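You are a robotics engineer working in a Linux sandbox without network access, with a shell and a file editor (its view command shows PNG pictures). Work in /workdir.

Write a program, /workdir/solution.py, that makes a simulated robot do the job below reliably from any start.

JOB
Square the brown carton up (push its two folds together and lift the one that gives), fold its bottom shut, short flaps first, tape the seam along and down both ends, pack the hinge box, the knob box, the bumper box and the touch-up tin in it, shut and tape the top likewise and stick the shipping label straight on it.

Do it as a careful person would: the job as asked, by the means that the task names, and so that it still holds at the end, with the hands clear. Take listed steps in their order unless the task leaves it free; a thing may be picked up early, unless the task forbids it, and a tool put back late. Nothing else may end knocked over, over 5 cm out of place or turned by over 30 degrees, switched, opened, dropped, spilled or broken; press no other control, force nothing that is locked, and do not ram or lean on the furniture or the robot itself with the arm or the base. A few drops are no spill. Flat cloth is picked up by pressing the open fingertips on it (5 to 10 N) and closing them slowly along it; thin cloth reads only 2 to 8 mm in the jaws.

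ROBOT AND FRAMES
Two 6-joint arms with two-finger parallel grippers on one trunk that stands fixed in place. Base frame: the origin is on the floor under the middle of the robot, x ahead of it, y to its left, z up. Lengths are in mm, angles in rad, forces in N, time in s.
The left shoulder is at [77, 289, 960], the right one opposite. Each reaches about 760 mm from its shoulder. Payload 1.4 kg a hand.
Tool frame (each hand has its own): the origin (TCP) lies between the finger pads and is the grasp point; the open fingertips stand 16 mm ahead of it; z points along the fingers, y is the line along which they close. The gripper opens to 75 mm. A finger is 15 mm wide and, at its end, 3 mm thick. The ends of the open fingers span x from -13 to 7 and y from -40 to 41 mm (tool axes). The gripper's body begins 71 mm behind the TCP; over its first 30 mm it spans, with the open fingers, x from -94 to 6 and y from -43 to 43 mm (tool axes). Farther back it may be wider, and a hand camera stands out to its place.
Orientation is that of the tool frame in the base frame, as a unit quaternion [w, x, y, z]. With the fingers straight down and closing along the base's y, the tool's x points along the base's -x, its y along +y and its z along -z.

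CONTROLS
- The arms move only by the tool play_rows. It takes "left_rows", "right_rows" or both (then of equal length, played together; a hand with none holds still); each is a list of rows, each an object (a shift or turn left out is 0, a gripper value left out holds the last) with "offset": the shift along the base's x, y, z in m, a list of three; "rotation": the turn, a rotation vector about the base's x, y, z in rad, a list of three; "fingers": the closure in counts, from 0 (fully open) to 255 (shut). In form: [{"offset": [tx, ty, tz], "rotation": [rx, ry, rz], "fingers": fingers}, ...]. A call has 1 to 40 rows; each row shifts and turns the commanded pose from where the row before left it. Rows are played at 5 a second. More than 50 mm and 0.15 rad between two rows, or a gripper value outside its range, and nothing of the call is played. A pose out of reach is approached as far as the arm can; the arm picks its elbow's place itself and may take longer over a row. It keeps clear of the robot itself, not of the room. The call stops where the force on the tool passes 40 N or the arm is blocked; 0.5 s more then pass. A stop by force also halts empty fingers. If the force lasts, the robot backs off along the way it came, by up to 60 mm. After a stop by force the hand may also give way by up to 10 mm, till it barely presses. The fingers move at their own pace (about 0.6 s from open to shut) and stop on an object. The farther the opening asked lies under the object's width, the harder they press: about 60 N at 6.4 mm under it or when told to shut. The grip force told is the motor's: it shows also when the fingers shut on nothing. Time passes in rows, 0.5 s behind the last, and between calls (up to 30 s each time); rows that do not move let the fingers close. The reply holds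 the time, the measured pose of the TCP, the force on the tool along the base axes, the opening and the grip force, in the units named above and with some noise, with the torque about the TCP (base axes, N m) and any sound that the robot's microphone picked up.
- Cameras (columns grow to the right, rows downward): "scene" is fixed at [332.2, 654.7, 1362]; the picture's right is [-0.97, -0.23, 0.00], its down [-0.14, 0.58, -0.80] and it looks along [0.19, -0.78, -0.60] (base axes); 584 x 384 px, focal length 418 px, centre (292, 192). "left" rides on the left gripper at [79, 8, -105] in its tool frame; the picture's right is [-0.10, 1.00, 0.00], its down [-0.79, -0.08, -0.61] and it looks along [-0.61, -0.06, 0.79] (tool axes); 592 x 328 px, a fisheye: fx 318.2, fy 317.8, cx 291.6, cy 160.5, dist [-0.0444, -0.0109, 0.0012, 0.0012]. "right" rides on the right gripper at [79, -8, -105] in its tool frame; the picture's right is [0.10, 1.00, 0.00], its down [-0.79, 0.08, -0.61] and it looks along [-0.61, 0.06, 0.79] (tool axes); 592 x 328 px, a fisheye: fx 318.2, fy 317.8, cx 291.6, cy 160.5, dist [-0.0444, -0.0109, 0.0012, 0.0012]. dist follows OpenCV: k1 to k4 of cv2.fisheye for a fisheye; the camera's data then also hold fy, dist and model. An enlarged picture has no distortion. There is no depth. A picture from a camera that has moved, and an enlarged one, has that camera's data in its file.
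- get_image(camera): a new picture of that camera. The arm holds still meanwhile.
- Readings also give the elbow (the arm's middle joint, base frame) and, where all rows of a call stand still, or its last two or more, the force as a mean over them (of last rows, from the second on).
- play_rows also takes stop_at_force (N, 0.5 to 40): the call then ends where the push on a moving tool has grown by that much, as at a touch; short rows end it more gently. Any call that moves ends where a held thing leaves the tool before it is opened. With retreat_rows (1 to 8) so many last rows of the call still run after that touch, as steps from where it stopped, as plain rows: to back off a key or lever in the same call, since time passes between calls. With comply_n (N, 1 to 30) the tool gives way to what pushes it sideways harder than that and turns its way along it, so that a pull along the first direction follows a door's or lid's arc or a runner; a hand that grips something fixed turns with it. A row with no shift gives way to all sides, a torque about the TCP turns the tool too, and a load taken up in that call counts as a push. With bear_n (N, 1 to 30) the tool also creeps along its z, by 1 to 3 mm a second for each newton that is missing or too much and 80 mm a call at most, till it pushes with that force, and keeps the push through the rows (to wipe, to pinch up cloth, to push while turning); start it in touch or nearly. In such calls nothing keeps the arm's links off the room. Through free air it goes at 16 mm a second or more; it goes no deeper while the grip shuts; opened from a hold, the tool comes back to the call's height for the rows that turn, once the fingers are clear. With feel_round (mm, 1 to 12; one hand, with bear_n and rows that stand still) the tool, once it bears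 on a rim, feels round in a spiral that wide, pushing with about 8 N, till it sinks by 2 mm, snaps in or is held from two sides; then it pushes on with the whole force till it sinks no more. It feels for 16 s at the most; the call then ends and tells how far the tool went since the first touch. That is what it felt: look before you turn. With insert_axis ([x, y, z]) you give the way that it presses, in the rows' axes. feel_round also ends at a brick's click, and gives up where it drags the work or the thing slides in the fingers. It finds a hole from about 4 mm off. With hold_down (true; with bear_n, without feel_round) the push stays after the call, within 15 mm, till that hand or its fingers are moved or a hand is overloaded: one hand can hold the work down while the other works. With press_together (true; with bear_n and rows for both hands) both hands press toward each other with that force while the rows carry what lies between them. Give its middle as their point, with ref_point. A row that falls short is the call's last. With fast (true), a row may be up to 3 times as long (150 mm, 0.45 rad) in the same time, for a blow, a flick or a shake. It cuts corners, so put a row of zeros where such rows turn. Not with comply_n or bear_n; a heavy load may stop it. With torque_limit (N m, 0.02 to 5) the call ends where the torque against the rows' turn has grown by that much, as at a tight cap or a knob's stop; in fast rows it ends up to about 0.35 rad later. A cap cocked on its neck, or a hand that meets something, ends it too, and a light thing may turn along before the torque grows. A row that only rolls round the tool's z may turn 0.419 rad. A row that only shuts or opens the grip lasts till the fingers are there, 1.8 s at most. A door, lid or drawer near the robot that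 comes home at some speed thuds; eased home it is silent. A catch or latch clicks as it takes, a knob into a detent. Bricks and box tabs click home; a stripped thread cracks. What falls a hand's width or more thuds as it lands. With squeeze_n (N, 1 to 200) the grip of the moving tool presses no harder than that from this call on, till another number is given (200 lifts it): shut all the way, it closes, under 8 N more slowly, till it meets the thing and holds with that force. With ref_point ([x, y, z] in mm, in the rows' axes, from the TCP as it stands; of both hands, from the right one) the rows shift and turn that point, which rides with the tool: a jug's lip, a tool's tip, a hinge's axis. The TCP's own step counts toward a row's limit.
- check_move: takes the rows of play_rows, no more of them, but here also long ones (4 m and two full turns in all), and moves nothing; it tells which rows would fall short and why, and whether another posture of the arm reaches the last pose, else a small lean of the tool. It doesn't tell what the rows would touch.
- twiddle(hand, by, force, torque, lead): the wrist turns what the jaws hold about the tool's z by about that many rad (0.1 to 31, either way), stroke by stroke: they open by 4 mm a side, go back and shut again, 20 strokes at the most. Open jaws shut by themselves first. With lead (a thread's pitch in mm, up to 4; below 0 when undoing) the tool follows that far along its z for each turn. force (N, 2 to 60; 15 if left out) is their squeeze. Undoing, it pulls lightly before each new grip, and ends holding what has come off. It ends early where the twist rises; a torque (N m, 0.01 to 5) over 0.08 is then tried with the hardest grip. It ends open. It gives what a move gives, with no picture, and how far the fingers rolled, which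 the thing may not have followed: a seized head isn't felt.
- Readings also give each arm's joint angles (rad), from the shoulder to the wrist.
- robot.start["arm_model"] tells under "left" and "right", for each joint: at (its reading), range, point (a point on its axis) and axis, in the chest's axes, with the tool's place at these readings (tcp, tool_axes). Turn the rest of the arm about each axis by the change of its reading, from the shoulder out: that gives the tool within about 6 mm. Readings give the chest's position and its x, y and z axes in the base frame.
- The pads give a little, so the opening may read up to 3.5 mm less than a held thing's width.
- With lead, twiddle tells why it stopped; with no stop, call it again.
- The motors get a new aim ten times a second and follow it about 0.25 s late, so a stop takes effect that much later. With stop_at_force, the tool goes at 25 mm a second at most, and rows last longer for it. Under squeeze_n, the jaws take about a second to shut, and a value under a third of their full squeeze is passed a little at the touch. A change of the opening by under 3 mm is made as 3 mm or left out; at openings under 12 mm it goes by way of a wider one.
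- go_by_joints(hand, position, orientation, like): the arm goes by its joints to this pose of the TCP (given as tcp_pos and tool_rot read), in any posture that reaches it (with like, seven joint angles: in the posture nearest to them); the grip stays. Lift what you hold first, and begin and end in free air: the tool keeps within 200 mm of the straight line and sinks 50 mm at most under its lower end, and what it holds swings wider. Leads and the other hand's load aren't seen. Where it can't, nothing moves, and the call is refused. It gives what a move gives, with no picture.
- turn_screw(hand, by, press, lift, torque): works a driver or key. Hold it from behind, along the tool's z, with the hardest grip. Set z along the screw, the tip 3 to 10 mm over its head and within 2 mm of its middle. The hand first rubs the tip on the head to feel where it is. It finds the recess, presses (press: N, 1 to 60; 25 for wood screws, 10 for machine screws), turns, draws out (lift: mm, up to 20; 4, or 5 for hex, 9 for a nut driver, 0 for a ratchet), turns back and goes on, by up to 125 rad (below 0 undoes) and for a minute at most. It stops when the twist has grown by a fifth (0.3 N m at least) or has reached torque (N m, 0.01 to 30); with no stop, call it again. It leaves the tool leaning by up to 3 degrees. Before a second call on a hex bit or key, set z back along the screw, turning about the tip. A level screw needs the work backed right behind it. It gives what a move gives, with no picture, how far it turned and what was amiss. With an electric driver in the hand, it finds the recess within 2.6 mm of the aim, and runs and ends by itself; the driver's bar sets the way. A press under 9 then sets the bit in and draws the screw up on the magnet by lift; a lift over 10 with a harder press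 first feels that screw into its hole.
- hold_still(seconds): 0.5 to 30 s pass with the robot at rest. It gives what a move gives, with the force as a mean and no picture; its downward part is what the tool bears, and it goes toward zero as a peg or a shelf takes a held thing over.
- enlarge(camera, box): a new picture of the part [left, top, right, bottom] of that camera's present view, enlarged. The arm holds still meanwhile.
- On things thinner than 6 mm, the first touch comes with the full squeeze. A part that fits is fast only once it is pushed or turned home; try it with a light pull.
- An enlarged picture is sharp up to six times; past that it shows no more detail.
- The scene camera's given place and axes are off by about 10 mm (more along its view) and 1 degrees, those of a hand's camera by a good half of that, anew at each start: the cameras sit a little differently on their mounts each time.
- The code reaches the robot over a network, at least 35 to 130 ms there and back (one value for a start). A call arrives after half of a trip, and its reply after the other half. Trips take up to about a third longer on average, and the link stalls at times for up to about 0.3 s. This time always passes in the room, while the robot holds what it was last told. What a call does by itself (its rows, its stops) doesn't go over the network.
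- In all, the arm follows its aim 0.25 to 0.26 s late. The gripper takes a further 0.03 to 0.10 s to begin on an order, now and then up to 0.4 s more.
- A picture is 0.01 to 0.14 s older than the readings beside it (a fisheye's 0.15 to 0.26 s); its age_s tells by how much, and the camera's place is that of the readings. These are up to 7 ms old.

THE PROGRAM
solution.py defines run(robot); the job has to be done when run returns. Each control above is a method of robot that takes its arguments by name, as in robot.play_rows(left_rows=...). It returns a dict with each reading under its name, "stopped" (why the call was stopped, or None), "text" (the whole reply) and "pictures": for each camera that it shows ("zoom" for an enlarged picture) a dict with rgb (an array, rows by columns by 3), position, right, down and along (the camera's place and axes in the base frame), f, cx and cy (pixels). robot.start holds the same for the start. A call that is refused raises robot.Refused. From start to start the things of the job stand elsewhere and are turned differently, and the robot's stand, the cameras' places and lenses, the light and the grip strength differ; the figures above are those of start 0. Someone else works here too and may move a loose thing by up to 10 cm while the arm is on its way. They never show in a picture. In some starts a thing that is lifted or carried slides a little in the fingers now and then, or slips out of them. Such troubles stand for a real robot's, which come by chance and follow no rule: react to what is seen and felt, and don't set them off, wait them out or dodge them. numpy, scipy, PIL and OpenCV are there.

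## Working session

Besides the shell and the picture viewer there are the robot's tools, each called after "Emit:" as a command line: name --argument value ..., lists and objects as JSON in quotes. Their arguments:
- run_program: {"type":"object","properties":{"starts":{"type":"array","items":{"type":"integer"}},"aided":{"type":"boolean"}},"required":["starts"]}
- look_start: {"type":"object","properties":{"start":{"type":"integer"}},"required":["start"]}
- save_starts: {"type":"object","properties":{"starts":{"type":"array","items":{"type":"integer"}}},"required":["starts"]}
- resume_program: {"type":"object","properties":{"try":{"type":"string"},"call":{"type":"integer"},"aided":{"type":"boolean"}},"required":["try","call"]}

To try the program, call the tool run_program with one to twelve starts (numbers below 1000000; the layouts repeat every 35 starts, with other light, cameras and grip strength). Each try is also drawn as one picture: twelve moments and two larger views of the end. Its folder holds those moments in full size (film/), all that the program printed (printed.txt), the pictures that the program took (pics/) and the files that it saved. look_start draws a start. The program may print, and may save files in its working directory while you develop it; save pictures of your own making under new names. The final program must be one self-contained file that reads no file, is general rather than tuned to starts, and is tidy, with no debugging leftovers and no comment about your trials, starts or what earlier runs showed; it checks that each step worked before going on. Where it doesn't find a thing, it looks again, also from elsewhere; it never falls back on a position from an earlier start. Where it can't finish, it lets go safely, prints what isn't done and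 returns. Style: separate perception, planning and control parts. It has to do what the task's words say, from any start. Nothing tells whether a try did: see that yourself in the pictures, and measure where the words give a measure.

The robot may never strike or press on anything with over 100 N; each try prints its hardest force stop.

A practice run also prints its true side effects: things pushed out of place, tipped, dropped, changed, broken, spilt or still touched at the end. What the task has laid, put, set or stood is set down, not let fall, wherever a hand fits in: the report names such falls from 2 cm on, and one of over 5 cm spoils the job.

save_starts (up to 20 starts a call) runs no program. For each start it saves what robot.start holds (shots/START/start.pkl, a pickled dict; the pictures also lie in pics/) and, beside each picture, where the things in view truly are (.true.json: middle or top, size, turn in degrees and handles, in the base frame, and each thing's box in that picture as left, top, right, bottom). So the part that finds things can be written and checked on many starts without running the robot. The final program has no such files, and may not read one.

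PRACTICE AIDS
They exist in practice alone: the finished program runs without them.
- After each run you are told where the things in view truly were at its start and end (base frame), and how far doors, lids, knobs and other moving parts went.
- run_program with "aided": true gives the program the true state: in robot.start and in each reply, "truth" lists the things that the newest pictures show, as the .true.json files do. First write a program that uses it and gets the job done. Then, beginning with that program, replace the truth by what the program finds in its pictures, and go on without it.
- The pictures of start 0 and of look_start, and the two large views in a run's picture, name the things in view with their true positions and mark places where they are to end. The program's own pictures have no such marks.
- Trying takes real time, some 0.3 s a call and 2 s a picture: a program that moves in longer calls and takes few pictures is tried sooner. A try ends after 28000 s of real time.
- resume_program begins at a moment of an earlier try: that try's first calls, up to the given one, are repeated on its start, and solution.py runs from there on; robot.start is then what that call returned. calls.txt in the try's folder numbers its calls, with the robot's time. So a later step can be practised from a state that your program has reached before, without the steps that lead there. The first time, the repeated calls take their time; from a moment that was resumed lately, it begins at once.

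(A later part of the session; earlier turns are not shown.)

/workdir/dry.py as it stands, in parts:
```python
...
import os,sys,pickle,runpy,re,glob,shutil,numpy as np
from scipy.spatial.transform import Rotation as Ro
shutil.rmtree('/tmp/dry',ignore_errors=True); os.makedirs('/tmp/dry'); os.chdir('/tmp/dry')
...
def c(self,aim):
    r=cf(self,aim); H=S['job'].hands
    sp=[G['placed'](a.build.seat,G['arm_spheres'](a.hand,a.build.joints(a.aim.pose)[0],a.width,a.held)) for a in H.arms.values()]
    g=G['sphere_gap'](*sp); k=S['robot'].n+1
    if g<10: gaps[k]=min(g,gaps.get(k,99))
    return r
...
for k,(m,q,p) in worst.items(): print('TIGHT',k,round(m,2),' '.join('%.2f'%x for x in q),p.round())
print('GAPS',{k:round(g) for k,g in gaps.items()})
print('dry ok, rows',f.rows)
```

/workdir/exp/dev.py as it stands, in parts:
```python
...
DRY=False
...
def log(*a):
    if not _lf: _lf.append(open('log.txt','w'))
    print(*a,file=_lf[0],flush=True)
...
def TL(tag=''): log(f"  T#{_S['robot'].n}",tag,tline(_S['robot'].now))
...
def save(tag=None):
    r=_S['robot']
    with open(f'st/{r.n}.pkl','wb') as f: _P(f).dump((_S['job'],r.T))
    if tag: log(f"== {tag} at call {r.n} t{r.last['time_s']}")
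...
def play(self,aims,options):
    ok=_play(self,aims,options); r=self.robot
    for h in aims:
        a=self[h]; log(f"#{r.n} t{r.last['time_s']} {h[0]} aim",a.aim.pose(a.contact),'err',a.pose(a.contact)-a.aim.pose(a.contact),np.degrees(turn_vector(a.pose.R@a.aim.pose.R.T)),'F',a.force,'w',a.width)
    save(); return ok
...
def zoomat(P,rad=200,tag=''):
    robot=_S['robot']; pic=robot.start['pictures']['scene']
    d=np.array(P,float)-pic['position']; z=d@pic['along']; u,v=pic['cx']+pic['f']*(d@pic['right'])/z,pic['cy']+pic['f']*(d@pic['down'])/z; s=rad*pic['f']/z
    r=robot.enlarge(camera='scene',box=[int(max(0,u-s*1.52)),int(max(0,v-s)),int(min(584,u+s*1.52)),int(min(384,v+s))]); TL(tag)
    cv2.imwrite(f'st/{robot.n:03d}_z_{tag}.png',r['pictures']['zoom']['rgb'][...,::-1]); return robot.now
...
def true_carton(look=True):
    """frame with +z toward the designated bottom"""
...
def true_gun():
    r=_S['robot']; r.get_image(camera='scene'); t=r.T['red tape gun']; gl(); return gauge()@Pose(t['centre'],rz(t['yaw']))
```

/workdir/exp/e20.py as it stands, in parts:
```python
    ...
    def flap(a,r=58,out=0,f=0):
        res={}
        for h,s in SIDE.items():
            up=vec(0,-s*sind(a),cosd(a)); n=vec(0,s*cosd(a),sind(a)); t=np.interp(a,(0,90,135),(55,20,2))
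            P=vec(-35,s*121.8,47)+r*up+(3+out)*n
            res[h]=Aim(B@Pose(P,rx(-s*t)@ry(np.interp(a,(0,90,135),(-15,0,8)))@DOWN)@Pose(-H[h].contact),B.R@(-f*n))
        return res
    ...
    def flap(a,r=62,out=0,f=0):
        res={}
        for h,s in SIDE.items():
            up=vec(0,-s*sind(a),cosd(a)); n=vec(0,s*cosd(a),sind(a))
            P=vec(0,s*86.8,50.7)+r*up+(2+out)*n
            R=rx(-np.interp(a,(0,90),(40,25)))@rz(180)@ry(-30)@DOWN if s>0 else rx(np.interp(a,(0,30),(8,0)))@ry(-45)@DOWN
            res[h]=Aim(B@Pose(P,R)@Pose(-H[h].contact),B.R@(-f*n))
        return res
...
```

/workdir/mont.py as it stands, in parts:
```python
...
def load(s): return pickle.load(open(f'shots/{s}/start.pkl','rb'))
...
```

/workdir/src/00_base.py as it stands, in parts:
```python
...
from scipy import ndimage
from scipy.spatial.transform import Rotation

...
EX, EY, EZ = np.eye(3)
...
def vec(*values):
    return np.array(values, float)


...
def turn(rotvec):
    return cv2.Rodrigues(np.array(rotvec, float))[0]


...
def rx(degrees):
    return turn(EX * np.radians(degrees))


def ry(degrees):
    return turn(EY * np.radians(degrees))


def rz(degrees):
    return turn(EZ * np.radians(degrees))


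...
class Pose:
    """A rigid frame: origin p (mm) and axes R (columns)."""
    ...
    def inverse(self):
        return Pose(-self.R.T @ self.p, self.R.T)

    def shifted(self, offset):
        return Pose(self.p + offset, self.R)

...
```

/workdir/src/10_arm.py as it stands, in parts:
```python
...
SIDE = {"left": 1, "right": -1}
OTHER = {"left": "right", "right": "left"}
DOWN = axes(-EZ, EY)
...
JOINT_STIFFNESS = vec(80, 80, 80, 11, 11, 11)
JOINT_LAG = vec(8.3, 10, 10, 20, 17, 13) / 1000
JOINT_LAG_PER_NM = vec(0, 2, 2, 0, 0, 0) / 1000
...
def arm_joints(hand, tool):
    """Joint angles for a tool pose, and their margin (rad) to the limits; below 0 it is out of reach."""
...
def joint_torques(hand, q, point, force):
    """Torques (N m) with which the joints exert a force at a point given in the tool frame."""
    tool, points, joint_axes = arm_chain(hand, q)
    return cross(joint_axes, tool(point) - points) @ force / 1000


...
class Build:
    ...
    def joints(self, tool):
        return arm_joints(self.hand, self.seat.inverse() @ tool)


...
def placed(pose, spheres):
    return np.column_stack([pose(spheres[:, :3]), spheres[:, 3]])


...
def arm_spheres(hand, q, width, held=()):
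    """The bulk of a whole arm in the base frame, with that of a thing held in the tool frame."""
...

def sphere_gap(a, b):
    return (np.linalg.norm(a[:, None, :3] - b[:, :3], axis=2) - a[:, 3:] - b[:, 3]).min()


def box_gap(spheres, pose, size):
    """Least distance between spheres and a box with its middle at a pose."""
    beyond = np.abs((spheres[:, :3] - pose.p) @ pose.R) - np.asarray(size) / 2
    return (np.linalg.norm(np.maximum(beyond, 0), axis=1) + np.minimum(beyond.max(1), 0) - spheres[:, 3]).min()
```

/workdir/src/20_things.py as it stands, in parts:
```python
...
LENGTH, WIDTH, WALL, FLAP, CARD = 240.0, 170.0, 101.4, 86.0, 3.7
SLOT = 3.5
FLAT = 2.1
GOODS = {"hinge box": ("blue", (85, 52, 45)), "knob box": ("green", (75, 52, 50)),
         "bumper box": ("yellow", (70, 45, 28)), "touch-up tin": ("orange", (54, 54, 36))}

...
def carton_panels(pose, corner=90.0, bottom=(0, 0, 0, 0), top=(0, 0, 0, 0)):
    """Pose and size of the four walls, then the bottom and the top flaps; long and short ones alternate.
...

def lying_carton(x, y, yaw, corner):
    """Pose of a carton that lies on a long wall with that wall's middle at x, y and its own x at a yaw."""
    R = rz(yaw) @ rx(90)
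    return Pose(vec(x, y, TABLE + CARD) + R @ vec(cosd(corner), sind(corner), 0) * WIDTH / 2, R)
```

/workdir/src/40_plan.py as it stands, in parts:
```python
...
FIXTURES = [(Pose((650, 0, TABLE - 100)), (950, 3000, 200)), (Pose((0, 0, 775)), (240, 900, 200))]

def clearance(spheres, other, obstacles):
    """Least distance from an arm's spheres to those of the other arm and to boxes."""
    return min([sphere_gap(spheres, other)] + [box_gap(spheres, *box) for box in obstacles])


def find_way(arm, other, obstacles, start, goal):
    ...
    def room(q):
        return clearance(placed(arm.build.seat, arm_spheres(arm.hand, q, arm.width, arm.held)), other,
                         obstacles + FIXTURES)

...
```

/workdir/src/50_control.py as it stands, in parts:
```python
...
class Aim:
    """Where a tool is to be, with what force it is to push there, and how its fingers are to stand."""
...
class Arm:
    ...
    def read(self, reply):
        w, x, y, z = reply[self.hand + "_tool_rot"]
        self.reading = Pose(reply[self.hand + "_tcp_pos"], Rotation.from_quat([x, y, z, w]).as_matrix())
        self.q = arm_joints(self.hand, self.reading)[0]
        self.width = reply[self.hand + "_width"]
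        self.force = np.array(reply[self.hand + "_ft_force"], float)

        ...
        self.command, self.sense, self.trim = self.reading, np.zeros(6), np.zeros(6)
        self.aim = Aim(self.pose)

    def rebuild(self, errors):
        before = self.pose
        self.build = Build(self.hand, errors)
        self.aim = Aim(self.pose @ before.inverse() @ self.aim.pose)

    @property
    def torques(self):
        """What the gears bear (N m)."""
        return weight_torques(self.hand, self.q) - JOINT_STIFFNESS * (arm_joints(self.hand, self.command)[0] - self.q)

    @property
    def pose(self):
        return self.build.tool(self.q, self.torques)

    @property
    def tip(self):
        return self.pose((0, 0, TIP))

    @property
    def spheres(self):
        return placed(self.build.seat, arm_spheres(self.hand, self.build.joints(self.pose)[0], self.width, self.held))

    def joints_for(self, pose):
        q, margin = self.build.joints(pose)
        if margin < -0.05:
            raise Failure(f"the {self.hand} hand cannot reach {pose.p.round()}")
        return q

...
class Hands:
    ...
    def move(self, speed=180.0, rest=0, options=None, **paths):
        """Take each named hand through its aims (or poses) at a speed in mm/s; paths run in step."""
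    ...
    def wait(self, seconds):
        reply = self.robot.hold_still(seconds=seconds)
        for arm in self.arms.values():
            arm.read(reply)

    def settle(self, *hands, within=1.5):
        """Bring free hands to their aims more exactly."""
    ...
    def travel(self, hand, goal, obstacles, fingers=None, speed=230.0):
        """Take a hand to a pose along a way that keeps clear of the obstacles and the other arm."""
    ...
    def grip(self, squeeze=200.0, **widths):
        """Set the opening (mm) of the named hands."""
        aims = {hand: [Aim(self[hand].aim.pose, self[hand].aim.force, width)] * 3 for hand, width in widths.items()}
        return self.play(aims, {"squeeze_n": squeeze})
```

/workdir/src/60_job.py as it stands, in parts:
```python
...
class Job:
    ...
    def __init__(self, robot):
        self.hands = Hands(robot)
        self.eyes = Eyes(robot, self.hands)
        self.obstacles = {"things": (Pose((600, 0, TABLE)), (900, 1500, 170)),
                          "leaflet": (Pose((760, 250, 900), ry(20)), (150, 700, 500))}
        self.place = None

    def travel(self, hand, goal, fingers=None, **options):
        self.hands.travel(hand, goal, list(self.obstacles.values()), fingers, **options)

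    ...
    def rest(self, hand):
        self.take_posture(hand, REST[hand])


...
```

```bash
cd /workdir
python3 - <<'E'
import re
p='src/10_arm.py'; s=open(p).read()
i=s.index('def sphere_gap')
s=s[:i]+'''def sphere_gaps(spheres, others):
    """Distance from each sphere to the nearest of some others."""
    return (cdist(spheres[:, :3], others[:, :3]) - others[:, 3]).min(1) - spheres[:, 3]


def box_gaps(spheres, boxes):
    """Distance from each sphere to the nearest box; a box is the pose of its middle and its size."""
    middles, turns, sizes = map(np.array, zip(*[(pose.p, pose.R, size) for pose, size in boxes]))
    x, y, z = (np.abs((spheres[:, :3] - middles[:, None]) @ turns) - sizes[:, None] / 2).T
    outside = np.sqrt(np.maximum(x, 0) ** 2 + np.maximum(y, 0) ** 2 + np.maximum(z, 0) ** 2)
    return (outside + np.minimum(np.maximum(np.maximum(x, y), z), 0)).min(1) - spheres[:, 3]


'''
open(p,'w').write(s)
p='src/00_base.py'; s=open(p).read().replace("from scipy.spatial.transform","from scipy.spatial.distance import cdist\nfrom scipy.spatial.transform"); open(p,'w').write(s)
p='src/40_plan.py'; s=open(p).read()
s=s.replace('''def clearance(spheres, other, obstacles):
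    """Least distance from an arm's spheres to those of the other arm and to boxes."""
    return min([sphere_gap(spheres, other)] + [box_gap(spheres, *box) for box in obstacles])
''','''def clearances(spheres, other, obstacles):
    """Distance from each of an arm's spheres to the other arm, the obstacles and the fixtures."""
    return np.minimum(sphere_gaps(spheres, other), box_gaps(spheres, obstacles + FIXTURES))


def ease(arm, pose, other, obstacles):
    """How much room a tool pose leaves to joint limits and obstacles: 1 is plenty, below 0 is too little."""
    q, margin = arm.build.joints(pose)
    spheres = arm.spheres_at(q)
    distance = np.linalg.norm(spheres[:, :3] - pose(arm.contact), axis=1)
    far = distance > 22
    room = clearances(spheres[far], other, obstacles) / np.minimum(20, distance[far] / 6)
    return min(1, margin / 0.25, room.min())


def climb(score, size, step):
    """The numbers near zero with the best score that a random search finds."""
    random = np.random.default_rng(0)
    best = np.zeros(size)
    most = score(best)
    for stride in np.geomspace(step, step / 12, 70 * size):
        if most > 0.95:
            break
        trial = best * random.choice((1, 1, 0.9)) + stride * random.normal(size=size) * random.random()
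        value = score(trial)
        if value > most:
            best, most = trial, value
    return best, most


def leaned(arm, stages):
    """The aims of stages (aim, other arm, obstacles), turned about the contact as little as gives the arm room."""
    def poses(turns):
        blend = np.linspace(turns[:3], turns[-3:], len(stages))
        return [Pose(aim.pose(arm.contact), turn(rotvec) @ aim.pose.R) @ Pose(-arm.contact)
                for rotvec, (aim, *_) in zip(blend, stages)]

    def score(turns):
        eases = [ease(arm, pose, *stage[1:]) for pose, stage in zip(poses(turns), stages)]
        return 0.7 * min(eases) + 0.3 * np.mean(eases) - 0.7 * np.linalg.norm(turns) ** 2

    turns, _ = climb(score, 3 * min(2, len(stages)), 0.4)
    log("  LEAN", arm.hand, np.degrees(turns), [round(float(ease(arm, pose, *stage[1:])), 1) for pose, stage in zip(poses(turns), stages)])
    return [Aim(pose, aim.force, aim.fingers) for pose, (aim, *_) in zip(poses(turns), stages)]
''').replace('''        return clearance(placed(arm.build.seat, arm_spheres(arm.hand, q, arm.width, arm.held)), other,
                         obstacles + FIXTURES)''','''        return clearances(arm.spheres_at(q), other, obstacles).min()''')
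open(p,'w').write(s)
p='src/50_control.py'; s=open(p).read()
s=s.replace('''        return placed(self.build.seat, arm_spheres(self.hand, self.build.joints(self.pose)[0], self.width, self.held))
''','''        return self.spheres_at(self.build.joints(self.pose)[0])

    def spheres_at(self, q):
        return placed(self.build.seat, arm_spheres(self.hand, q, self.width, self.held))
''')
open(p,'w').write(s)
p='src/20_things.py'; s=open(p).read()
s=s.replace('def lying_carton','''class Carton:
    """The carton's pose and the angles (degrees) of its corners and of the flaps at its lower and upper end."""

    def __init__(self, pose, corner=90.0, lower=(0, 0, 0, 0), upper=(0, 0, 0, 0)):
        self.pose, self.corner, self.lower, self.upper = pose, corner, vec(*lower), vec(*upper)

    @functools.cached_property
    def panels(self):
        return carton_panels(self.pose, self.corner, self.lower, self.upper)

    def moved(self, pose):
        return Carton(pose, self.corner, self.lower, self.upper)

    def folded(self, angles):
        return Carton(self.pose, self.corner, self.lower, [angles.get(k, self.upper[k]) for k in range(4)])

    def on_flap(self, flap, radius, along):
        """A point on an upper flap's outer face, and the way in which it folds."""
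        pose = self.panels[8 + flap][0]
        return pose((along, -CARD / 2, radius - FLAP / 2)), pose.R[:, 1]


def lying_carton''').replace('FLAT = 2.1','FLAT = 2.1\nFAR, LEFT, NEAR, RIGHT = range(4)').replace('"orange"','"red"')
open(p,'w').write(s)
p='src/60_job.py'; s=open(p).read()
s=s.replace('''        self.place = None

''','''        self.place = self.carton = None

    def boxes(self, carton=None):
        carton = carton or self.carton
        return list(self.obstacles.values()) + (carton.panels if carton else [])

''').replace("list(self.obstacles.values()), fingers","self.boxes(), fingers")
open(p,'w').write(s)
s=open('dry.py').read().replace("G['sphere_gap'](*sp)","G['sphere_gaps'](*sp).min()").replace("print('GAPS'","os.system('grep LEAN log.txt | cut -c1-150')\nprint('GAPS'"); open('dry.py','w').write(s)
E
sed -i 's/tail -12/tail -22/' mk
cat > src/65_flaps.py <<'E'
def fold_aims(job, hand, flap, angles, radius, along, leans, torque, partner=None):
    """Aims that take a closed fingertip round with an upper flap; leans are the tool's axes at some of the angles."""
    arm, other = job.hands[hand], job.hands[OTHER[hand]]
    stages = []
    for index, angle in enumerate(angles):
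        carton = job.carton.folded({flap: max(angle, job.carton.upper[flap])})
        point, way = job.carton.folded({flap: angle}).on_flap(flap, radius, along)
        R = Slerp(list(leans), Rotation.from_matrix(list(leans.values())))(np.clip(angle, min(leans), max(leans)))
        push = way * 1000 * torque / radius * (angle > job.carton.upper[flap])
        aim = Aim(Pose(point, R.as_matrix()) @ Pose(-arm.contact), push)
        spheres = other.spheres_at(other.joints_for(partner[index].pose)) if partner else other.spheres
        stages.append((aim, spheres, job.boxes(carton)))
    return leaned(arm, stages)


def slack(aims):
    return [Aim(aim.pose) for aim in aims]


E
cat > exp/e21.py <<'E'
def main(robot,job,H):
    Z=lambda t='': zoomat([430,10,900],190,t)
    def upd(up=None):
        C=true_carton(); up=job.carton.upper if up is None else up
        if not (DRY and job.carton): job.carton=Carton(Pose(C.p,rz(C.yaw+180)),upper=up)
    upd((0,95,0,95))
    H.move(**{h:H[h].aim.pose.shifted((0,s*70,20)) for h,s in SIDE.items()})
    for h in SIDE: H[h].contact=vec(3,0,16); H[h].width=0
    a=fold_aims(job,'right',RIGHT,[96],18,40,{0:rx(30)@ry(-15)@DOWN,1:rx(30)@ry(-15)@DOWN},0.14)[0]
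    job.travel('right',a.pose.shifted((0,0,35)),0); H.settle('right'); H.move(right=[Aim(a.pose),a],speed=50,rest=1); TL()
    A=fold_aims(job,'left',NEAR,[-20,0,20,40,60,75,90],64,0,{0:ry(-40)@rx(-20)@DOWN,90:ry(-15)@rx(-35)@DOWN},0.17)
    job.travel('left',A[0].pose,0); H.settle('left',within=3); Z(); H.move(left=A[1:4],speed=90); TL(); H.move(left=A[4:]+[Aim(A[-1].pose,(0,0,-8))],speed=90,rest=1); Z()
    job.carton=job.carton.folded({NEAR:90}); upd(); save('one')
    if not DRY and robot.T['front bottom flap']['now']<70: return
    H.move(right=a.pose.shifted((0,-30,40)),speed=90)
    F=fold_aims(job,'right',FAR,[-15,5,20,40,60,75,90],70,-60,{0:rz(30)@ry(-30)@DOWN,90:rx(35)@ry(-15)@DOWN},0.17)
    job.travel('right',F[0].pose.shifted((0,0,30)),0); H.move(right=F[0],speed=90); H.settle('right',within=3); Z(); H.move(right=F[1:4],speed=90); TL(); H.move(right=F[4:]+[Aim(F[-1].pose,(0,0,-6))],speed=90,rest=1); Z()
    H.wait(8); save('two')
    if not DRY and robot.T['back bottom flap']['now']<70: return
    H.move(left=slack(A[:2:-1]),right=slack(F[:2:-1]),speed=90); H.move(**{h:H[h].aim.pose.shifted((0,s*50,30)) for h,s in SIDE.items()})
    job.carton=job.carton.folded({NEAR:54,FAR:54}); upd(); Z(); save('creased')
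    B=job.carton.pose; W=Pose((420,40,B.p[2]),rz(45))
    def clamp(B,f,out=0): return {h:Aim(Pose(B((s*(126+out),0,25)),rz((B.yaw-90)*.7)@rx(-s*27)@ry(-20 if s>0 else 0)@DOWN)@Pose(-H[h].contact),B.R@vec(-s*f,0,0)) for h,s in SIDE.items()}
    for h in SIDE: H[h].contact=vec(0,0,16); job.travel(h,clamp(B,0,30)[h].pose,0)
    H.move(**clamp(B,0,8),speed=60); H.settle('left','right',within=3); H.move(**clamp(B,4),speed=40)
    c=[clamp(B.blend(W,t).shifted((0,0,3)),4) for t in np.linspace(0,1,7)]; H.move(**{h:[x[h] for x in c] for h in SIDE},speed=80,rest=2); H.move(**clamp(W,0,30),speed=60)
    job.carton=job.carton.moved(W); upd(); Z(); save('yawed')
    for h in SIDE: job.rest(h)
    upd(); save('rest')
    G=true_gun(); N=Pose((-75,-16,-3),DOWN)
    job.travel('left',(G@N).shifted((0,0,90)),60); H.settle('left'); H.move(left=G@N,speed=80); H.grip(left=0); H.left.load=(N.inverse()([10,0,0]),4.0)
    G2=Pose((330,450,769),rz(-55))@Pose((50,16,0))
    H.move(left=[(G.blend(G2,t)@N).shifted((0,0,25)) for t in np.linspace(0,1,5)],speed=100)
    H.move(left=G2@N,speed=50); H.left.load=(vec(0,0,0),0); H.grip(left=60); H.move(left=(G2@N).shifted((0,0,90)))
    G=G2 if DRY else true_gun(); save('parked')
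    T=Pose((-55,-16,-3),rz(180)@DOWN)
    job.travel('left',(G@T).shifted((0,0,90)),60); H.settle('left'); H.move(left=G@T,speed=80); H.settle('left'); H.grip(left=0); H.left.load=(T.inverse()([10,0,0]),4.0)
    H.move(left=(G@T).shifted((0,0,130)),speed=100); H.settle('left'); true_gun(); save('gun')
E
time ./mk e21 035_start8 142
```

```text
Traceback (most recent call last):
  File "/workdir/solution.py", line 999, in run
    try: main(robot,job,job.hands)
         ~~~~^^^^^^^^^^^^^^^^^^^^^
  File "/workdir/solution.py", line 1040, in main
    a=fold_aims(job,'right',RIGHT,[96],18,40,{0:rx(30)@ry(-15)@DOWN,1:rx(30)@ry(-15)@DOWN},0.14)[0]
      ~~~~~~~~~^^^^^^^^^^^^^^^^^^^^^^^^^^^^^^^^^^^^^^^^^^^^^^^^^^^^^^^^^^^^^^^^^^^^^^^^^^^^^^^^^
  File "/workdir/solution.py", line 911, in fold_aims
    R = Slerp(list(leans), Rotation.from_matrix(list(leans.values())))(np.clip(angle, min(leans), max(leans)))
        ^^^^^
NameError: name 'Slerp' is not defined

GAPS {}
dry ok, rows 3
real	0m0.862s
user	0m0.793s
sys	0m0.118s
```

```bash
cd /workdir; sed -i 's/import Rotation$/import Rotation, Slerp/' src/00_base.py; time ./mk e21 035_start8 142
```

```text
  LEAN right [50.3  1.1  1.3] [-0.7]
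  LEAN left [  1.8  -8.9   3.7   2.4 -57.6  42.7] [1.0, 0.6, -3.5, -7.4, -10.9, -12.2, -12.5]
  LEAN right [ 0.4 -3.3 -0.4 48.4  5.5  0.6] [0.3, -0.7, -2.0, -5.6, -11.1, -11.4, -11.1]
TIGHT (157, 'right') -0.03 0.47 0.97 0.24 1.37 1.55 -0.04 [ 530.  -53. 1039.]
TIGHT (158, 'right') 0.03 0.47 0.87 0.48 1.22 1.55 -0.04 [ 530.  -53. 1024.]
GAPS {}
dry ok, rows 305
real	0m3.522s
user	0m3.651s
sys	0m0.072s
```

```bash
cd /workdir; sed -i "s/^    upd((0,95,0,95))/    job.obstacles.pop('carton'); upd((0,95,0,95))/" exp/e21.py; time ./mk e21 035_start8 142
```

```text
  LEAN right [11.   8.4  4.1] [1.0]
  LEAN left [  0.  -21.8   1.8  -0.5  -1.9  -2.6] [1.0, 1.0, 1.0, 1.0, 1.0, 1.0, 1.0]
  LEAN right [-5.7 -3.4 -0.2 -1.7  2.  -2.8] [0.0, -0.0, 0.1, 1.0, 1.0, 1.0, 1.0]
TIGHT (157, 'right') -0.11 0.51 0.98 0.24 1.41 1.65 -0.06 [ 530.  -52. 1039.]
TIGHT (158, 'right') -0.05 0.51 1.00 0.24 1.39 1.65 -0.06 [ 530.  -52. 1024.]
TIGHT (160, 'right') 0.0 0.51 1.01 0.28 1.35 1.65 -0.06 [ 530.  -52. 1009.]
TIGHT (161, 'right') 0.0 0.51 1.01 0.28 1.35 1.65 -0.06 [ 530.  -52. 1009.]
TIGHT (162, 'right') 0.0 0.51 1.01 0.28 1.35 1.65 -0.06 [ 530.  -52. 1009.]
TIGHT (164, 'right') 0.04 0.51 0.86 0.55 1.23 1.64 -0.03 [ 518.  -52. 1011.]
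GAPS {}
dry ok, rows 280
real	0m4.204s
user	0m4.281s
sys	0m0.122s
```

```bash
cd /workdir; python3 - <<'E'
L=open('exp/e21.py').read().split('\n')
i=[k for k,l in enumerate(L) if l.startswith('    B=job.carton.pose')][0]
yaw=L[i:i+6]; del L[i:i+6]
j=[k for k,l in enumerate(L) if 'H[h].width=0' in l][0]
L[j:j]=yaw
s='\n'.join(L)
s=s.replace("    a=fold_aims(","    Q=rz(job.carton.pose.yaw)\n    a=fold_aims(").replace("{0:rx(30)@ry(-15)@DOWN,1:rx(30)@ry(-15)@DOWN}","{0:Q@ry(-25)@DOWN,1:Q@ry(-25)@DOWN}").replace("[96],18,40","[96],18,30")
s=s.replace("{0:ry(-40)@rx(-20)@DOWN,90:ry(-15)@rx(-35)@DOWN}","{0:Q@rx(-50)@DOWN,90:Q@rx(-35)@DOWN}").replace("70,-60,{0:rz(30)@ry(-30)@DOWN,90:rx(35)@ry(-15)@DOWN}","68,-30,{0:Q@rx(15)@ry(-38)@DOWN,90:Q@rx(20)@ry(-25)@DOWN}")
s=s.replace("a.pose.shifted((0,-30,40))","a.pose.shifted(Q@vec(-40,0,40))").replace("F[0].pose.shifted((0,0,30)),0); H.move(right=F[0],speed=90)","F[0].pose,0)").replace("H[h].aim.pose.shifted((0,s*50,30))","H[h].aim.pose.shifted(Q@vec(0,s*35,15))")
open('exp/e21.py','w').write(s)
E
./mk e21 035_start8 142
```

```text
  LEAN right [-3.9 -7.7  2.4] [1.0]
  LEAN left [0. 0. 0. 0. 0. 0.] [1.0, 1.0, 1.0, 1.0, 1.0, 1.0, 1.0]
  LEAN right [13.7 11.8  4.9  2.4  4.   0.9] [1.0, 1.0, 1.0, 1.0, 1.0, 1.0, 1.0]
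GAPS {}
dry ok, rows 253
```

Emit:
resume_program --try "035_start8" --call 142 --aided true

```text
start 8: the program ran to its end; ended at 353 s after 27 calls; force stops 0; side effects: parcel right bottom is still touched; picture: runs/036_start8/film.png
truly, at the start (base frame, mm): brown carton middle [425.0, 155.0, 742.0], turned -90.0 degrees; hinge box middle [325.0, -199.0, 762.0], turned -158.0 degrees; brown carton inside top [380.0, 155.0, 828.0], turned -90.0 degrees; knob box middle [343.0, -383.0, 765.0], turned -12.0 degrees; bumper box middle [368.0, -297.0, 754.0], turned 104.0 degrees; touch-up tin middle [454.0, -314.0, 758.0], turned -143.0 degrees; shipping label middle [615.0, -260.0, 815.0], turned -90.0 degrees; brown carton front bottom flap middle [331.0, 155.0, 742.0], turned to 0.0 degrees (shut 90.0, open 0.0); brown carton left bottom flap middle [335.0, 190.0, 749.0], turned to 0.0 degrees (shut 90.0, open 0.0); brown carton back bottom flap middle [331.0, -15.0, 752.0], turned to 0.0 degrees (shut 90.0, open 0.0); brown carton left wall middle [425.0, 190.0, 749.0], turned to 2.0 degrees (shut 90.0, open 0.0); brown carton back wall middle [425.0, -15.0, 752.0], turned to 178.0 degrees (shut 90.0, open 0.0); brown carton front top flap middle [519.0, 155.0, 742.0], turned to 0.0 degrees (shut 90.0, open 0.0); brown carton left top flap middle [515.0, 190.0, 749.0], turned to 0.0 degrees (shut 90.0, open 0.0); brown carton back top flap middle [519.0, -15.0, 752.0], turned to 0.0 degrees (shut 90.0, open 0.0); red tape gun middle [444.0, 402.0, 769.0], turned 5.0 degrees
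truly, at the end (base frame, mm): brown carton middle [374.0, 38.0, 876.0], turned -160.0 degrees; hinge box middle [325.0, -199.0, 762.0], turned -158.0 degrees; knob box middle [343.0, -383.0, 765.0], turned -12.0 degrees; bumper box middle [368.0, -297.0, 754.0], turned 104.0 degrees; touch-up tin middle [454.0, -314.0, 758.0], turned -143.0 degrees; shipping label middle [615.0, -260.0, 815.0], turned -90.0 degrees; brown carton right bottom flap middle [325.0, -73.0, 904.0], turned to 116.9 degrees (shut 90.0, open 0.0); brown carton right wall middle [289.0, -86.0, 876.0], turned to 89.6 degrees (shut 90.0, open 0.0); brown carton front bottom flap middle [374.0, 37.0, 970.0], turned to 0.6 degrees (shut 90.0, open 0.0); brown carton back wall middle [432.0, -126.0, 876.0], turned to 90.4 degrees (shut 90.0, open 0.0); brown carton back bottom flap middle [433.0, -126.0, 970.0], turned to -0.4 degrees (shut 90.0, open 0.0); brown carton left bottom flap middle [477.0, -17.0, 920.0], turned to 93.8 degrees (shut 90.0, open 0.0); brown carton front top flap middle [374.0, 38.0, 783.0], turned to -0.2 degrees (shut 90.0, open 0.0); brown carton right top flap middle [289.0, -85.0, 787.0], turned to -0.0 degrees (shut 90.0, open 0.0); brown carton left wall middle [518.0, -2.0, 876.0], turned to 89.6 degrees (shut 90.0, open 0.0); brown carton back top flap middle [432.0, -125.0, 783.0], turned to 1.3 degrees (shut 90.0, open 0.0)
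truly, parts that move: brown carton front bottom flap turns from 90 (shut) to 0 (open) degrees: 0 at the start, -0.1 to 0.6 on the way, 0.6 at the end; brown carton left bottom flap turns from 90 (shut) to 0 (open) degrees: 0 at the start, 0 to 156 on the way, 93.8 at the end; brown carton back bottom flap turns from 90 (shut) to 0 (open) degrees: 0 at the start, -0.4 to 0.4 on the way, -0.4 at the end; brown carton left wall turns from 90 (shut) to 0 (open) degrees: 2 at the start, 2 to 92.1 on the way, 89.6 at the end; brown carton back wall turns from 90 (shut) to 0 (open) degrees: 178 at the start, 87.9 to 178 on the way, 90.4 at the end; brown carton front top flap turns from 90 (shut) to 0 (open) degrees: 0 at the start, -0.2 to 1.8 on the way, -0.2 at the end; brown carton left top flap turns from 90 (shut) to 0 (open) degrees: 0 at the start, 0 to 0 on the way, -0 at the end; brown carton back top flap turns from 90 (shut) to 0 (open) degrees: 0 at the start, 0 to 1.3 on the way, 1.3 at the end
```

```bash
cd /workdir; W=130 ./last 'T#|STOP|TEXT|==|ERR|  C|gun|Fail' 3 0.7
```

```text
runs/036_start8/
  C [429.    9.7 876.3] x [  -0.4 -100.    -0. ] z [ -0.  -0. 100.] BBF=0 FBF=0 LBF=95 RBF=95 LTF=-0 RTF=-0 BW=92 LW=88 RW=88 C=[3
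  C [417.4  37.  876.3] x [-68.9 -72.4  -0. ] z [  0.  -0. 100.] BBF=-0 FBF=0 LBF=95 RBF=95 LTF=-0 RTF=-0 BW=88 LW=92 RW=92 C=[356
  T#155  BBF=-0 FBF=0 LBF=95 RBF=95 LTF=-0 RTF=-0 BW=88 LW=92 RW=92 C=[356.0, 87.0, 876.0] yaw -135.0 tilt 90
== yawed at call 155 t333.5
  T#161  BBF=-0 FBF=0 LBF=94 RBF=127 LTF=-0 RTF=-0 BW=88 LW=92 RW=92 C=[329.0, 59.0, 902.0] yaw -135.0 tilt 90
  T#165  BBF=-0 FBF=0 LBF=94 RBF=128 BTF=1 RTF=-0 BW=88 LW=92 RW=92 C=[329.0, 59.0, 902.0] yaw -135.0 tilt 90
  T#166  BBF=-0 FBF=1 LBF=94 RBF=127 BTF=1 RTF=-0 BW=88 LW=92 RW=92 C=[368.0, 47.0, 898.0] yaw -153.0 tilt 90
  T#168  BBF=-0 FBF=1 LBF=94 RBF=117 FTF=-0 RTF=-0 BW=90 LW=90 RW=90 C=[374.0, 38.0, 876.0] yaw -160.0 tilt 90
  C [402.1 -35.6 876.2] x [-93.3 -36.    0.1] z [  0.1  -0.  100. ] BBF=-0 FBF=1 LBF=94 RBF=117 FTF=-0 RTF=-0 BW=90 LW=90 RW=90 C=
== one at call 169 t352.6
```

View /workdir/v/a.png

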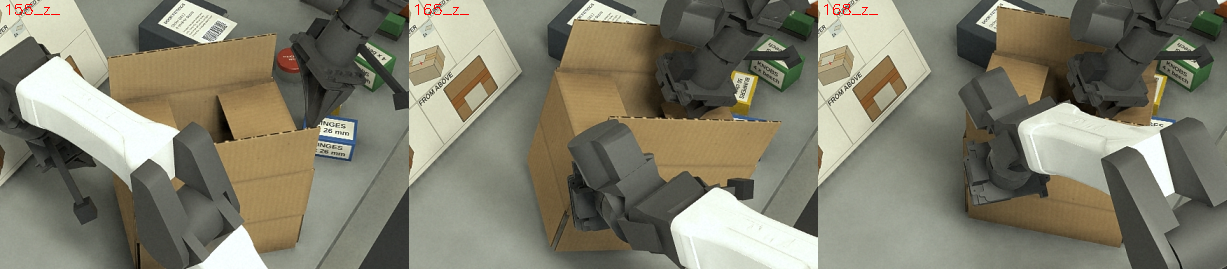

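```bash
cd /workdir
python3 - <<'E'
L=open('exp/e21.py').read().split('\n')
i=[k for k,l in enumerate(L) if l.startswith('    G=true_gun()')][0]
s='\n'.join(L[:5])+'''
    Q=rz(job.carton.pose.yaw)
    for h in SIDE: H[h].contact=vec(3,0,16)
    an=[-15,0,20,40,60,75,90]
    A=fold_aims(job,'left',NEAR,an,62,0,{0:Q@rx(-50)@DOWN,90:Q@rx(-35)@DOWN},0.17)
    F=fold_aims(job,'right',FAR,an,62,0,{0:Q@rx(30)@ry(-38)@DOWN,90:Q@rx(25)@ry(-25)@DOWN},0.17,A)
    job.travel('left',A[0].pose,0); job.travel('right',F[0].pose,0); H.settle('left','right',within=3)
    H.move(left=A[1:4],right=F[1:4],speed=90); TL(); H.move(left=A[4:]+[Aim(A[-1].pose,(0,0,-5))],right=F[4:]+[Aim(F[-1].pose,(0,0,-5))],speed=90,rest=1); Z()
    H.wait(8); save('two')
    if not DRY and robot.T['back bottom flap']['now']<70: return
    H.move(left=slack(A[:2:-1]),right=slack(F[:2:-1]),speed=90); H.move(**{h:H[h].aim.pose.shifted(Q@vec(0,s*35,15)) for h,s in SIDE.items()})
    job.carton=job.carton.folded({NEAR:54,FAR:54}); upd(); Z(); save('creased')
    job.rest('right')
'''+'\n'.join(L[i:])
open('exp/e22.py','w').write(s)
E
./mk e22 036_start8 155
```

```text
  LEAN left [0. 0. 0. 0. 0. 0.] [1.0, 1.0, 1.0, 1.0, 1.0, 1.0, 1.0]
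  LEAN right [11.4  3.2  2.5  3.3 -6.3  3. ] [1.0, 1.0, 1.0, 1.0, 1.0, 1.0, 1.0]
GAPS {}
dry ok, rows 182
```

Emit:
resume_program --try "036_start8" --call 155 --aided true

```text
start 8: the program ran to its end; ended at 359 s after 10 calls; force stops 0; side effects: parcel back bottom is still touched; parcel front bottom is still touched; picture: runs/037_start8/film.png
truly, at the start (base frame, mm): brown carton middle [425.0, 155.0, 742.0], turned -90.0 degrees; hinge box middle [325.0, -199.0, 762.0], turned -158.0 degrees; brown carton inside top [380.0, 155.0, 828.0], turned -90.0 degrees; knob box middle [343.0, -383.0, 765.0], turned -12.0 degrees; bumper box middle [368.0, -297.0, 754.0], turned 104.0 degrees; touch-up tin middle [454.0, -314.0, 758.0], turned -143.0 degrees; shipping label middle [615.0, -260.0, 815.0], turned -90.0 degrees; brown carton front bottom flap middle [331.0, 155.0, 742.0], turned to 0.0 degrees (shut 90.0, open 0.0); brown carton left bottom flap middle [335.0, 190.0, 749.0], turned to 0.0 degrees (shut 90.0, open 0.0); brown carton back bottom flap middle [331.0, -15.0, 752.0], turned to 0.0 degrees (shut 90.0, open 0.0); brown carton left wall middle [425.0, 190.0, 749.0], turned to 2.0 degrees (shut 90.0, open 0.0); brown carton back wall middle [425.0, -15.0, 752.0], turned to 178.0 degrees (shut 90.0, open 0.0); brown carton front top flap middle [519.0, 155.0, 742.0], turned to 0.0 degrees (shut 90.0, open 0.0); brown carton left top flap middle [515.0, 190.0, 749.0], turned to 0.0 degrees (shut 90.0, open 0.0); brown carton back top flap middle [519.0, -15.0, 752.0], turned to 0.0 degrees (shut 90.0, open 0.0); red tape gun middle [444.0, 402.0, 769.0], turned 5.0 degrees
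truly, at the end (base frame, mm): brown carton middle [341.0, 102.0, 876.0], turned -134.0 degrees; hinge box middle [325.0, -199.0, 762.0], turned -158.0 degrees; knob box middle [343.0, -383.0, 765.0], turned -12.0 degrees; bumper box middle [368.0, -297.0, 754.0], turned 104.0 degrees; touch-up tin middle [454.0, -314.0, 758.0], turned -143.0 degrees; shipping label middle [615.0, -260.0, 815.0], turned -90.0 degrees; brown carton back bottom flap middle [467.0, -9.0, 970.0], turned to 7.0 degrees (shut 90.0, open 0.0); brown carton front bottom flap middle [372.0, 73.0, 926.0], turned to 90.4 degrees (shut 90.0, open 0.0); brown carton back wall middle [471.0, -13.0, 876.0], turned to 87.9 degrees (shut 90.0, open 0.0); brown carton left bottom flap middle [461.0, 101.0, 919.0], turned to 94.6 degrees (shut 90.0, open 0.0); brown carton right bottom flap middle [350.0, -11.0, 919.0], turned to 94.8 degrees (shut 90.0, open 0.0); brown carton left wall middle [490.0, 133.0, 876.0], turned to 92.1 degrees (shut 90.0, open 0.0); brown carton front top flap middle [345.0, 98.0, 782.0], turned to 8.1 degrees (shut 90.0, open 0.0); brown carton back top flap middle [473.0, -15.0, 783.0], turned to -3.6 degrees (shut 90.0, open 0.0); brown carton left top flap middle [490.0, 133.0, 786.0], turned to -0.0 degrees (shut 90.0, open 0.0); brown carton right top flap middle [322.0, -44.0, 786.0], turned to -0.0 degrees (shut 90.0, open 0.0)
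truly, parts that move: brown carton front bottom flap turns from 90 (shut) to 0 (open) degrees: 0 at the start, 0 to 90.4 on the way, 90.4 at the end; brown carton left bottom flap turns from 90 (shut) to 0 (open) degrees: 0 at the start, 0 to 94.7 on the way, 94.6 at the end; brown carton back bottom flap turns from 90 (shut) to 0 (open) degrees: 0 at the start, -0.4 to 14.7 on the way, 7 at the end; brown carton left wall turns from 90 (shut) to 0 (open) degrees: 2 at the start, 2 to 92.1 on the way, 92.1 at the end; brown carton back wall turns from 90 (shut) to 0 (open) degrees: 178 at the start, 87.9 to 178 on the way, 87.9 at the end; brown carton front top flap turns from 90 (shut) to 0 (open) degrees: 0 at the start, 0 to 8.1 on the way, 8.1 at the end; brown carton left top flap turns from 90 (shut) to 0 (open) degrees: 0 at the start, 0 to 0 on the way, -0 at the end; brown carton back top flap turns from 90 (shut) to 0 (open) degrees: 0 at the start, -3.6 to 0.9 on the way, -3.6 at the end
```

```bash
cd /workdir; W=130 ./last 'T#|STOP|TEXT|==|ERR|  C|gun|Fail' 3 0.7
```

```text
runs/037_start8/
  T#162  BBF=15 FBF=38 LBF=95 RBF=95 BTF=-0 FTF=2 LTF=-0 BW=88 LW=92 RW=92 C=[355.0, 89.0, 876.0] yaw -135.0 tilt 90
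  T#164  BBF=7 FBF=90 LBF=95 RBF=95 FTF=8 LTF=-0 RTF=-0 BW=88 LW=92 RW=92 C=[341.0, 102.0, 876.0] yaw -134.0 tilt 90
== two at call 165 t359.2
```

View /workdir/v/a.png

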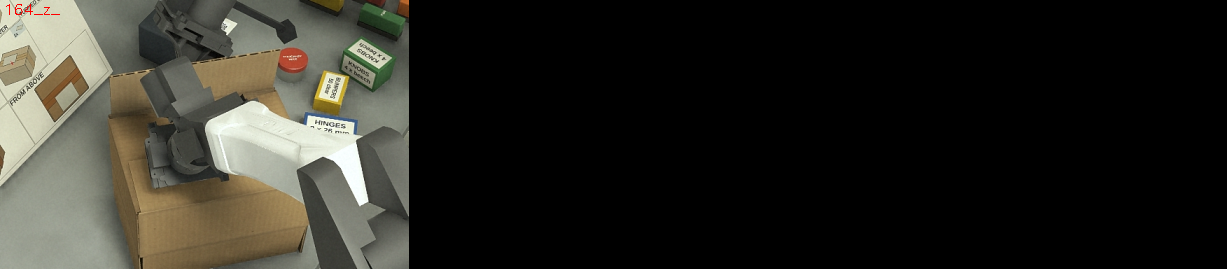

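```bash
cd /workdir; grep '^#' runs/037_start8/log.txt | cut -c1-140; grep -E '^#(113|127)' runs/032_start8/log.txt | cut -c1-140; grep -E '^#(136|137|138|139)' runs/035_start8/log.txt | cut -c1-140
```

```text
#156 t338.3 l aim [341.6 109.2 986.4] err [-3.1  1.5 -9.5] [ 0.8  1.4 -0.3] F [0.8 1.4 2.7] w 0.0
#157 t343.1 r aim [493.2 -35.2 986.4] err [ -1.1   0.  -12.9] [-0.3  1.7 -0. ] F [1.3 1.3 1.4] w 0.0
#159 t345.2 l aim [341.6 109.2 986.4] err [-0.2 -1.3 -1.3] [ 0.2  0.1 -0.1] F [ 1.4  2.4 -4.3] w 0.0
#159 t345.2 r aim [493.2 -35.2 986.4] err [3.1 0.9 4.4] [ 0.3 -0.6  0.2] F [-0.7  1.  -3.3] w 0.0
#160 t346.2 r aim [493.2 -35.2 986.4] err [0.4 0.1 4.3] [ 0.4 -0.1 -0. ] F [10.5  0.2  3.1] w 0.0
#161 t347.2 r aim [493.2 -35.2 986.4] err [ 0.7 -0.4  1.5] [ 0.2  0.1 -0.1] F [9.  1.9 2.3] w 0.0
#162 t348.8 l aim [382.3  70.4 975.6] err [-3.1  2.7 -1.1] [ 0.1  0.4 -0.2] F [-6.3  7.2  0.4] w 0.0
#162 t348.8 r aim [452.5   3.6 975.6] err [ 18.6 -20.9   8.4] [-1.3 -3.6 -2.6] F [11.1 -2.9  6.8] w 0.0
#163 t350.6 l aim [399.4  54.1 928.8] err [-7.5  6.8 -2.5] [0.5 1.6 0.1] F [-6.7  5.5  6.8] w 0.0
#163 t350.6 r aim [435.4  19.9 928.8] err [ 40.5 -21.4  17.3] [ 0.3 -7.  -3.7] F [ 5.4 -6.8 14.2] w 0.0
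#113 t181.2 l aim [392.7  70.2 926.3] err [4.7 7.4 4.5] [ 0.3 -0.9  0.4] F [-5.6  5.5  1.3] w 0.0
#113 t181.2 r aim [393.8 -49.3 926.3] err [ 7.3 -4.6  5.8] [ 0.1 -1.2 -0.7] F [-6.8 -5.5  1.1] w 0.0
#127 t282.2 l aim [392.7  77.1 894.9] err [ 2.7 -6.9  7. ] [-2.2 -0.5  0.1] F [-5.6  1.6  2.3] w 0.0
#127 t282.2 r aim [393.9 -56.2 894.9] err [4.4 4.9 5.4] [ 1.6 -0.8 -0.4] F [-4.3 -2.9  1.3] w 0.0
#136 t301.9 l aim [391.8  73.9 926.3] err [ 0.7 -0.6 -5.2] [ 0.1  0.1 -0.3] F [-5.9  3.  -0.6] w 0.0
#136 t301.9 r aim [392.1 -53.7 926.3] err [ 3.2  0.4 -5. ] [ 0.  -0.2 -0.2] F [-7.3 -2.9 -1.4] w 0.0
#137 t303.9 l aim [391.7  88.7 884.4] err [ 1.9  1.6 -2.6] [-0.2 -0.2 -0.1] F [-7.9  2.2  1.1] w 0.0
#137 t303.9 r aim [392.2 -68.6 884.4] err [ 8.6  2.1 -6.2] [ 0.9 -1.2 -0.2] F [-10.4  -4.5  -0.3] w 0.0
#138 t304.9 l aim [391.7 100.3 874.5] err [-2.5 -1.4 -1.8] [ 0.2 -0.2 -0.5] F [ 7.4 -7.9  2.7] w 0.0
#138 t304.9 r aim [392.2 -80.1 874.5] err [ 2.9  3.5 -2.3] [ 0.3 -0.8 -0. ] F [7.3 8.6 2.3] w 0.0
#139 t305.9 l aim [391.7 107.4 870.6] err [ 0.1 -3.2  0.5] [-0.3 -1.  -0.7] F [ 5.8 -8.2  1.1] w 0.0
#139 t305.9 r aim [392.3 -87.2 870.6] err [2.9 5.4 0.9] [ 0.5 -1.2  0.4] F [7.6 9.5 2.1] w 0.0
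```

```bash
cd /workdir; python3 - <<'E'
p='src/50_control.py'; s=open(p).read()
s=s.replace('''    @property
    def tip(self):''','''    @property
    def push(self):
        """The force (N) at the contact, judged by how far the joints trail their command."""
        friction = self.sense * (JOINT_LAG + JOINT_LAG_PER_NM * np.abs(self.torques))
        effort = JOINT_STIFFNESS * (arm_joints(self.hand, self.command)[0] - self.q - friction)
        effort -= joint_torques(self.hand, self.q, self.load[0], self.load[1] * EZ)
        levers = joint_torques(self.hand, self.q, self.contact, np.eye(3))
        doubt = JOINT_STIFFNESS * JOINT_LAG
        return np.linalg.lstsq(levers / doubt[:, None], effort / doubt, rcond=None)[0]

    @property
    def tip(self):''')
open(p,'w').write(s)
p='exp/dev.py'; s=open(p).read().replace("'F',a.force,","'P',a.push,"); open(p,'w').write(s)
s=open('exp/e22.py').read()
i=s.index("    job.travel('left',A[0]"); j=s.index("    H.wait(8)")
s=s[:i]+'''    for k in range(1,len(an)):
        for t in ((1,) if k in (1,5,6) else (.33,.67,1)):
            H.move(left=A[k-1].blend(A[k],t),right=F[k-1].blend(F[k],t),speed=90,rest=2); TL()
    Z()
'''+s[j:]
open('exp/e23.py','w').write(s)
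E
./mk e23 037_start8 161
```

```text
  LEAN left [0. 0. 0. 0. 0. 0.] [1.0, 1.0, 1.0, 1.0, 1.0, 1.0, 1.0]
  LEAN right [11.4  3.2  2.5  3.3 -6.3  3. ] [1.0, 1.0, 1.0, 1.0, 1.0, 1.0, 1.0]
GAPS {}
dry ok, rows 170
```

Emit:
resume_program --try "037_start8" --call 161 --aided true

```text
start 8: the program ran to its end; ended at 371 s after 14 calls; force stops 0; side effects: parcel back is still touched; parcel back bottom is still touched; parcel front bottom is still touched; picture: runs/038_start8/film.png
truly, at the start (base frame, mm): brown carton middle [425.0, 155.0, 742.0], turned -90.0 degrees; hinge box middle [325.0, -199.0, 762.0], turned -158.0 degrees; brown carton inside top [380.0, 155.0, 828.0], turned -90.0 degrees; knob box middle [343.0, -383.0, 765.0], turned -12.0 degrees; bumper box middle [368.0, -297.0, 754.0], turned 104.0 degrees; touch-up tin middle [454.0, -314.0, 758.0], turned -143.0 degrees; shipping label middle [615.0, -260.0, 815.0], turned -90.0 degrees; brown carton front bottom flap middle [331.0, 155.0, 742.0], turned to 0.0 degrees (shut 90.0, open 0.0); brown carton left bottom flap middle [335.0, 190.0, 749.0], turned to 0.0 degrees (shut 90.0, open 0.0); brown carton back bottom flap middle [331.0, -15.0, 752.0], turned to 0.0 degrees (shut 90.0, open 0.0); brown carton left wall middle [425.0, 190.0, 749.0], turned to 2.0 degrees (shut 90.0, open 0.0); brown carton back wall middle [425.0, -15.0, 752.0], turned to 178.0 degrees (shut 90.0, open 0.0); brown carton front top flap middle [519.0, 155.0, 742.0], turned to 0.0 degrees (shut 90.0, open 0.0); brown carton left top flap middle [515.0, 190.0, 749.0], turned to 0.0 degrees (shut 90.0, open 0.0); brown carton back top flap middle [519.0, -15.0, 752.0], turned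 to 0.0 degrees (shut 90.0, open 0.0); red tape gun middle [444.0, 402.0, 769.0], turned 5.0 degrees
truly, at the end (base frame, mm): brown carton middle [341.0, 102.0, 876.0], turned -134.0 degrees; hinge box middle [325.0, -199.0, 762.0], turned -158.0 degrees; brown carton inside top [403.0, 42.0, 921.0], turned -134.0 degrees; knob box middle [343.0, -383.0, 765.0], turned -12.0 degrees; bumper box middle [368.0, -297.0, 754.0], turned 104.0 degrees; touch-up tin middle [454.0, -314.0, 758.0], turned -143.0 degrees; shipping label middle [615.0, -260.0, 815.0], turned -90.0 degrees; brown carton front bottom flap middle [372.0, 72.0, 926.0], turned to 90.4 degrees (shut 90.0, open 0.0); brown carton back bottom flap middle [464.0, -9.0, 970.0], turned to 10.3 degrees (shut 90.0, open 0.0); brown carton back wall middle [469.0, -14.0, 876.0], turned to 87.9 degrees (shut 90.0, open 0.0); brown carton left bottom flap middle [461.0, 99.0, 919.0], turned to 94.5 degrees (shut 90.0, open 0.0); brown carton right bottom flap middle [349.0, -11.0, 919.0], turned to 94.8 degrees (shut 90.0, open 0.0); brown carton left wall middle [491.0, 131.0, 876.0], turned to 92.1 degrees (shut 90.0, open 0.0); brown carton right wall middle [320.0, -43.0, 876.0], turned to 92.1 degrees (shut 90.0, open 0.0); brown carton back top flap middle [471.0, -16.0, 783.0], turned to -2.9 degrees (shut 90.0, open 0.0); brown carton front top flap middle [345.0, 98.0, 782.0], turned to 7.6 degrees (shut 90.0, open 0.0)
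truly, parts that move: brown carton front bottom flap turns from 90 (shut) to 0 (open) degrees: 0 at the start, 0 to 90.4 on the way, 90.4 at the end; brown carton left bottom flap turns from 90 (shut) to 0 (open) degrees: 0 at the start, 0 to 94.6 on the way, 94.5 at the end; brown carton back bottom flap turns from 90 (shut) to 0 (open) degrees: 0 at the start, -0.4 to 18 on the way, 10.3 at the end; brown carton left wall turns from 90 (shut) to 0 (open) degrees: 2 at the start, 2 to 92.1 on the way, 92.1 at the end; brown carton back wall turns from 90 (shut) to 0 (open) degrees: 178 at the start, 87.9 to 178 on the way, 87.9 at the end; brown carton front top flap turns from 90 (shut) to 0 (open) degrees: 0 at the start, 0 to 8.7 on the way, 7.6 at the end; brown carton left top flap turns from 90 (shut) to 0 (open) degrees: 0 at the start, 0 to 0 on the way, -0 at the end; brown carton back top flap turns from 90 (shut) to 0 (open) degrees: 0 at the start, -2.9 to 1.1 on the way, -2.9 at the end
```

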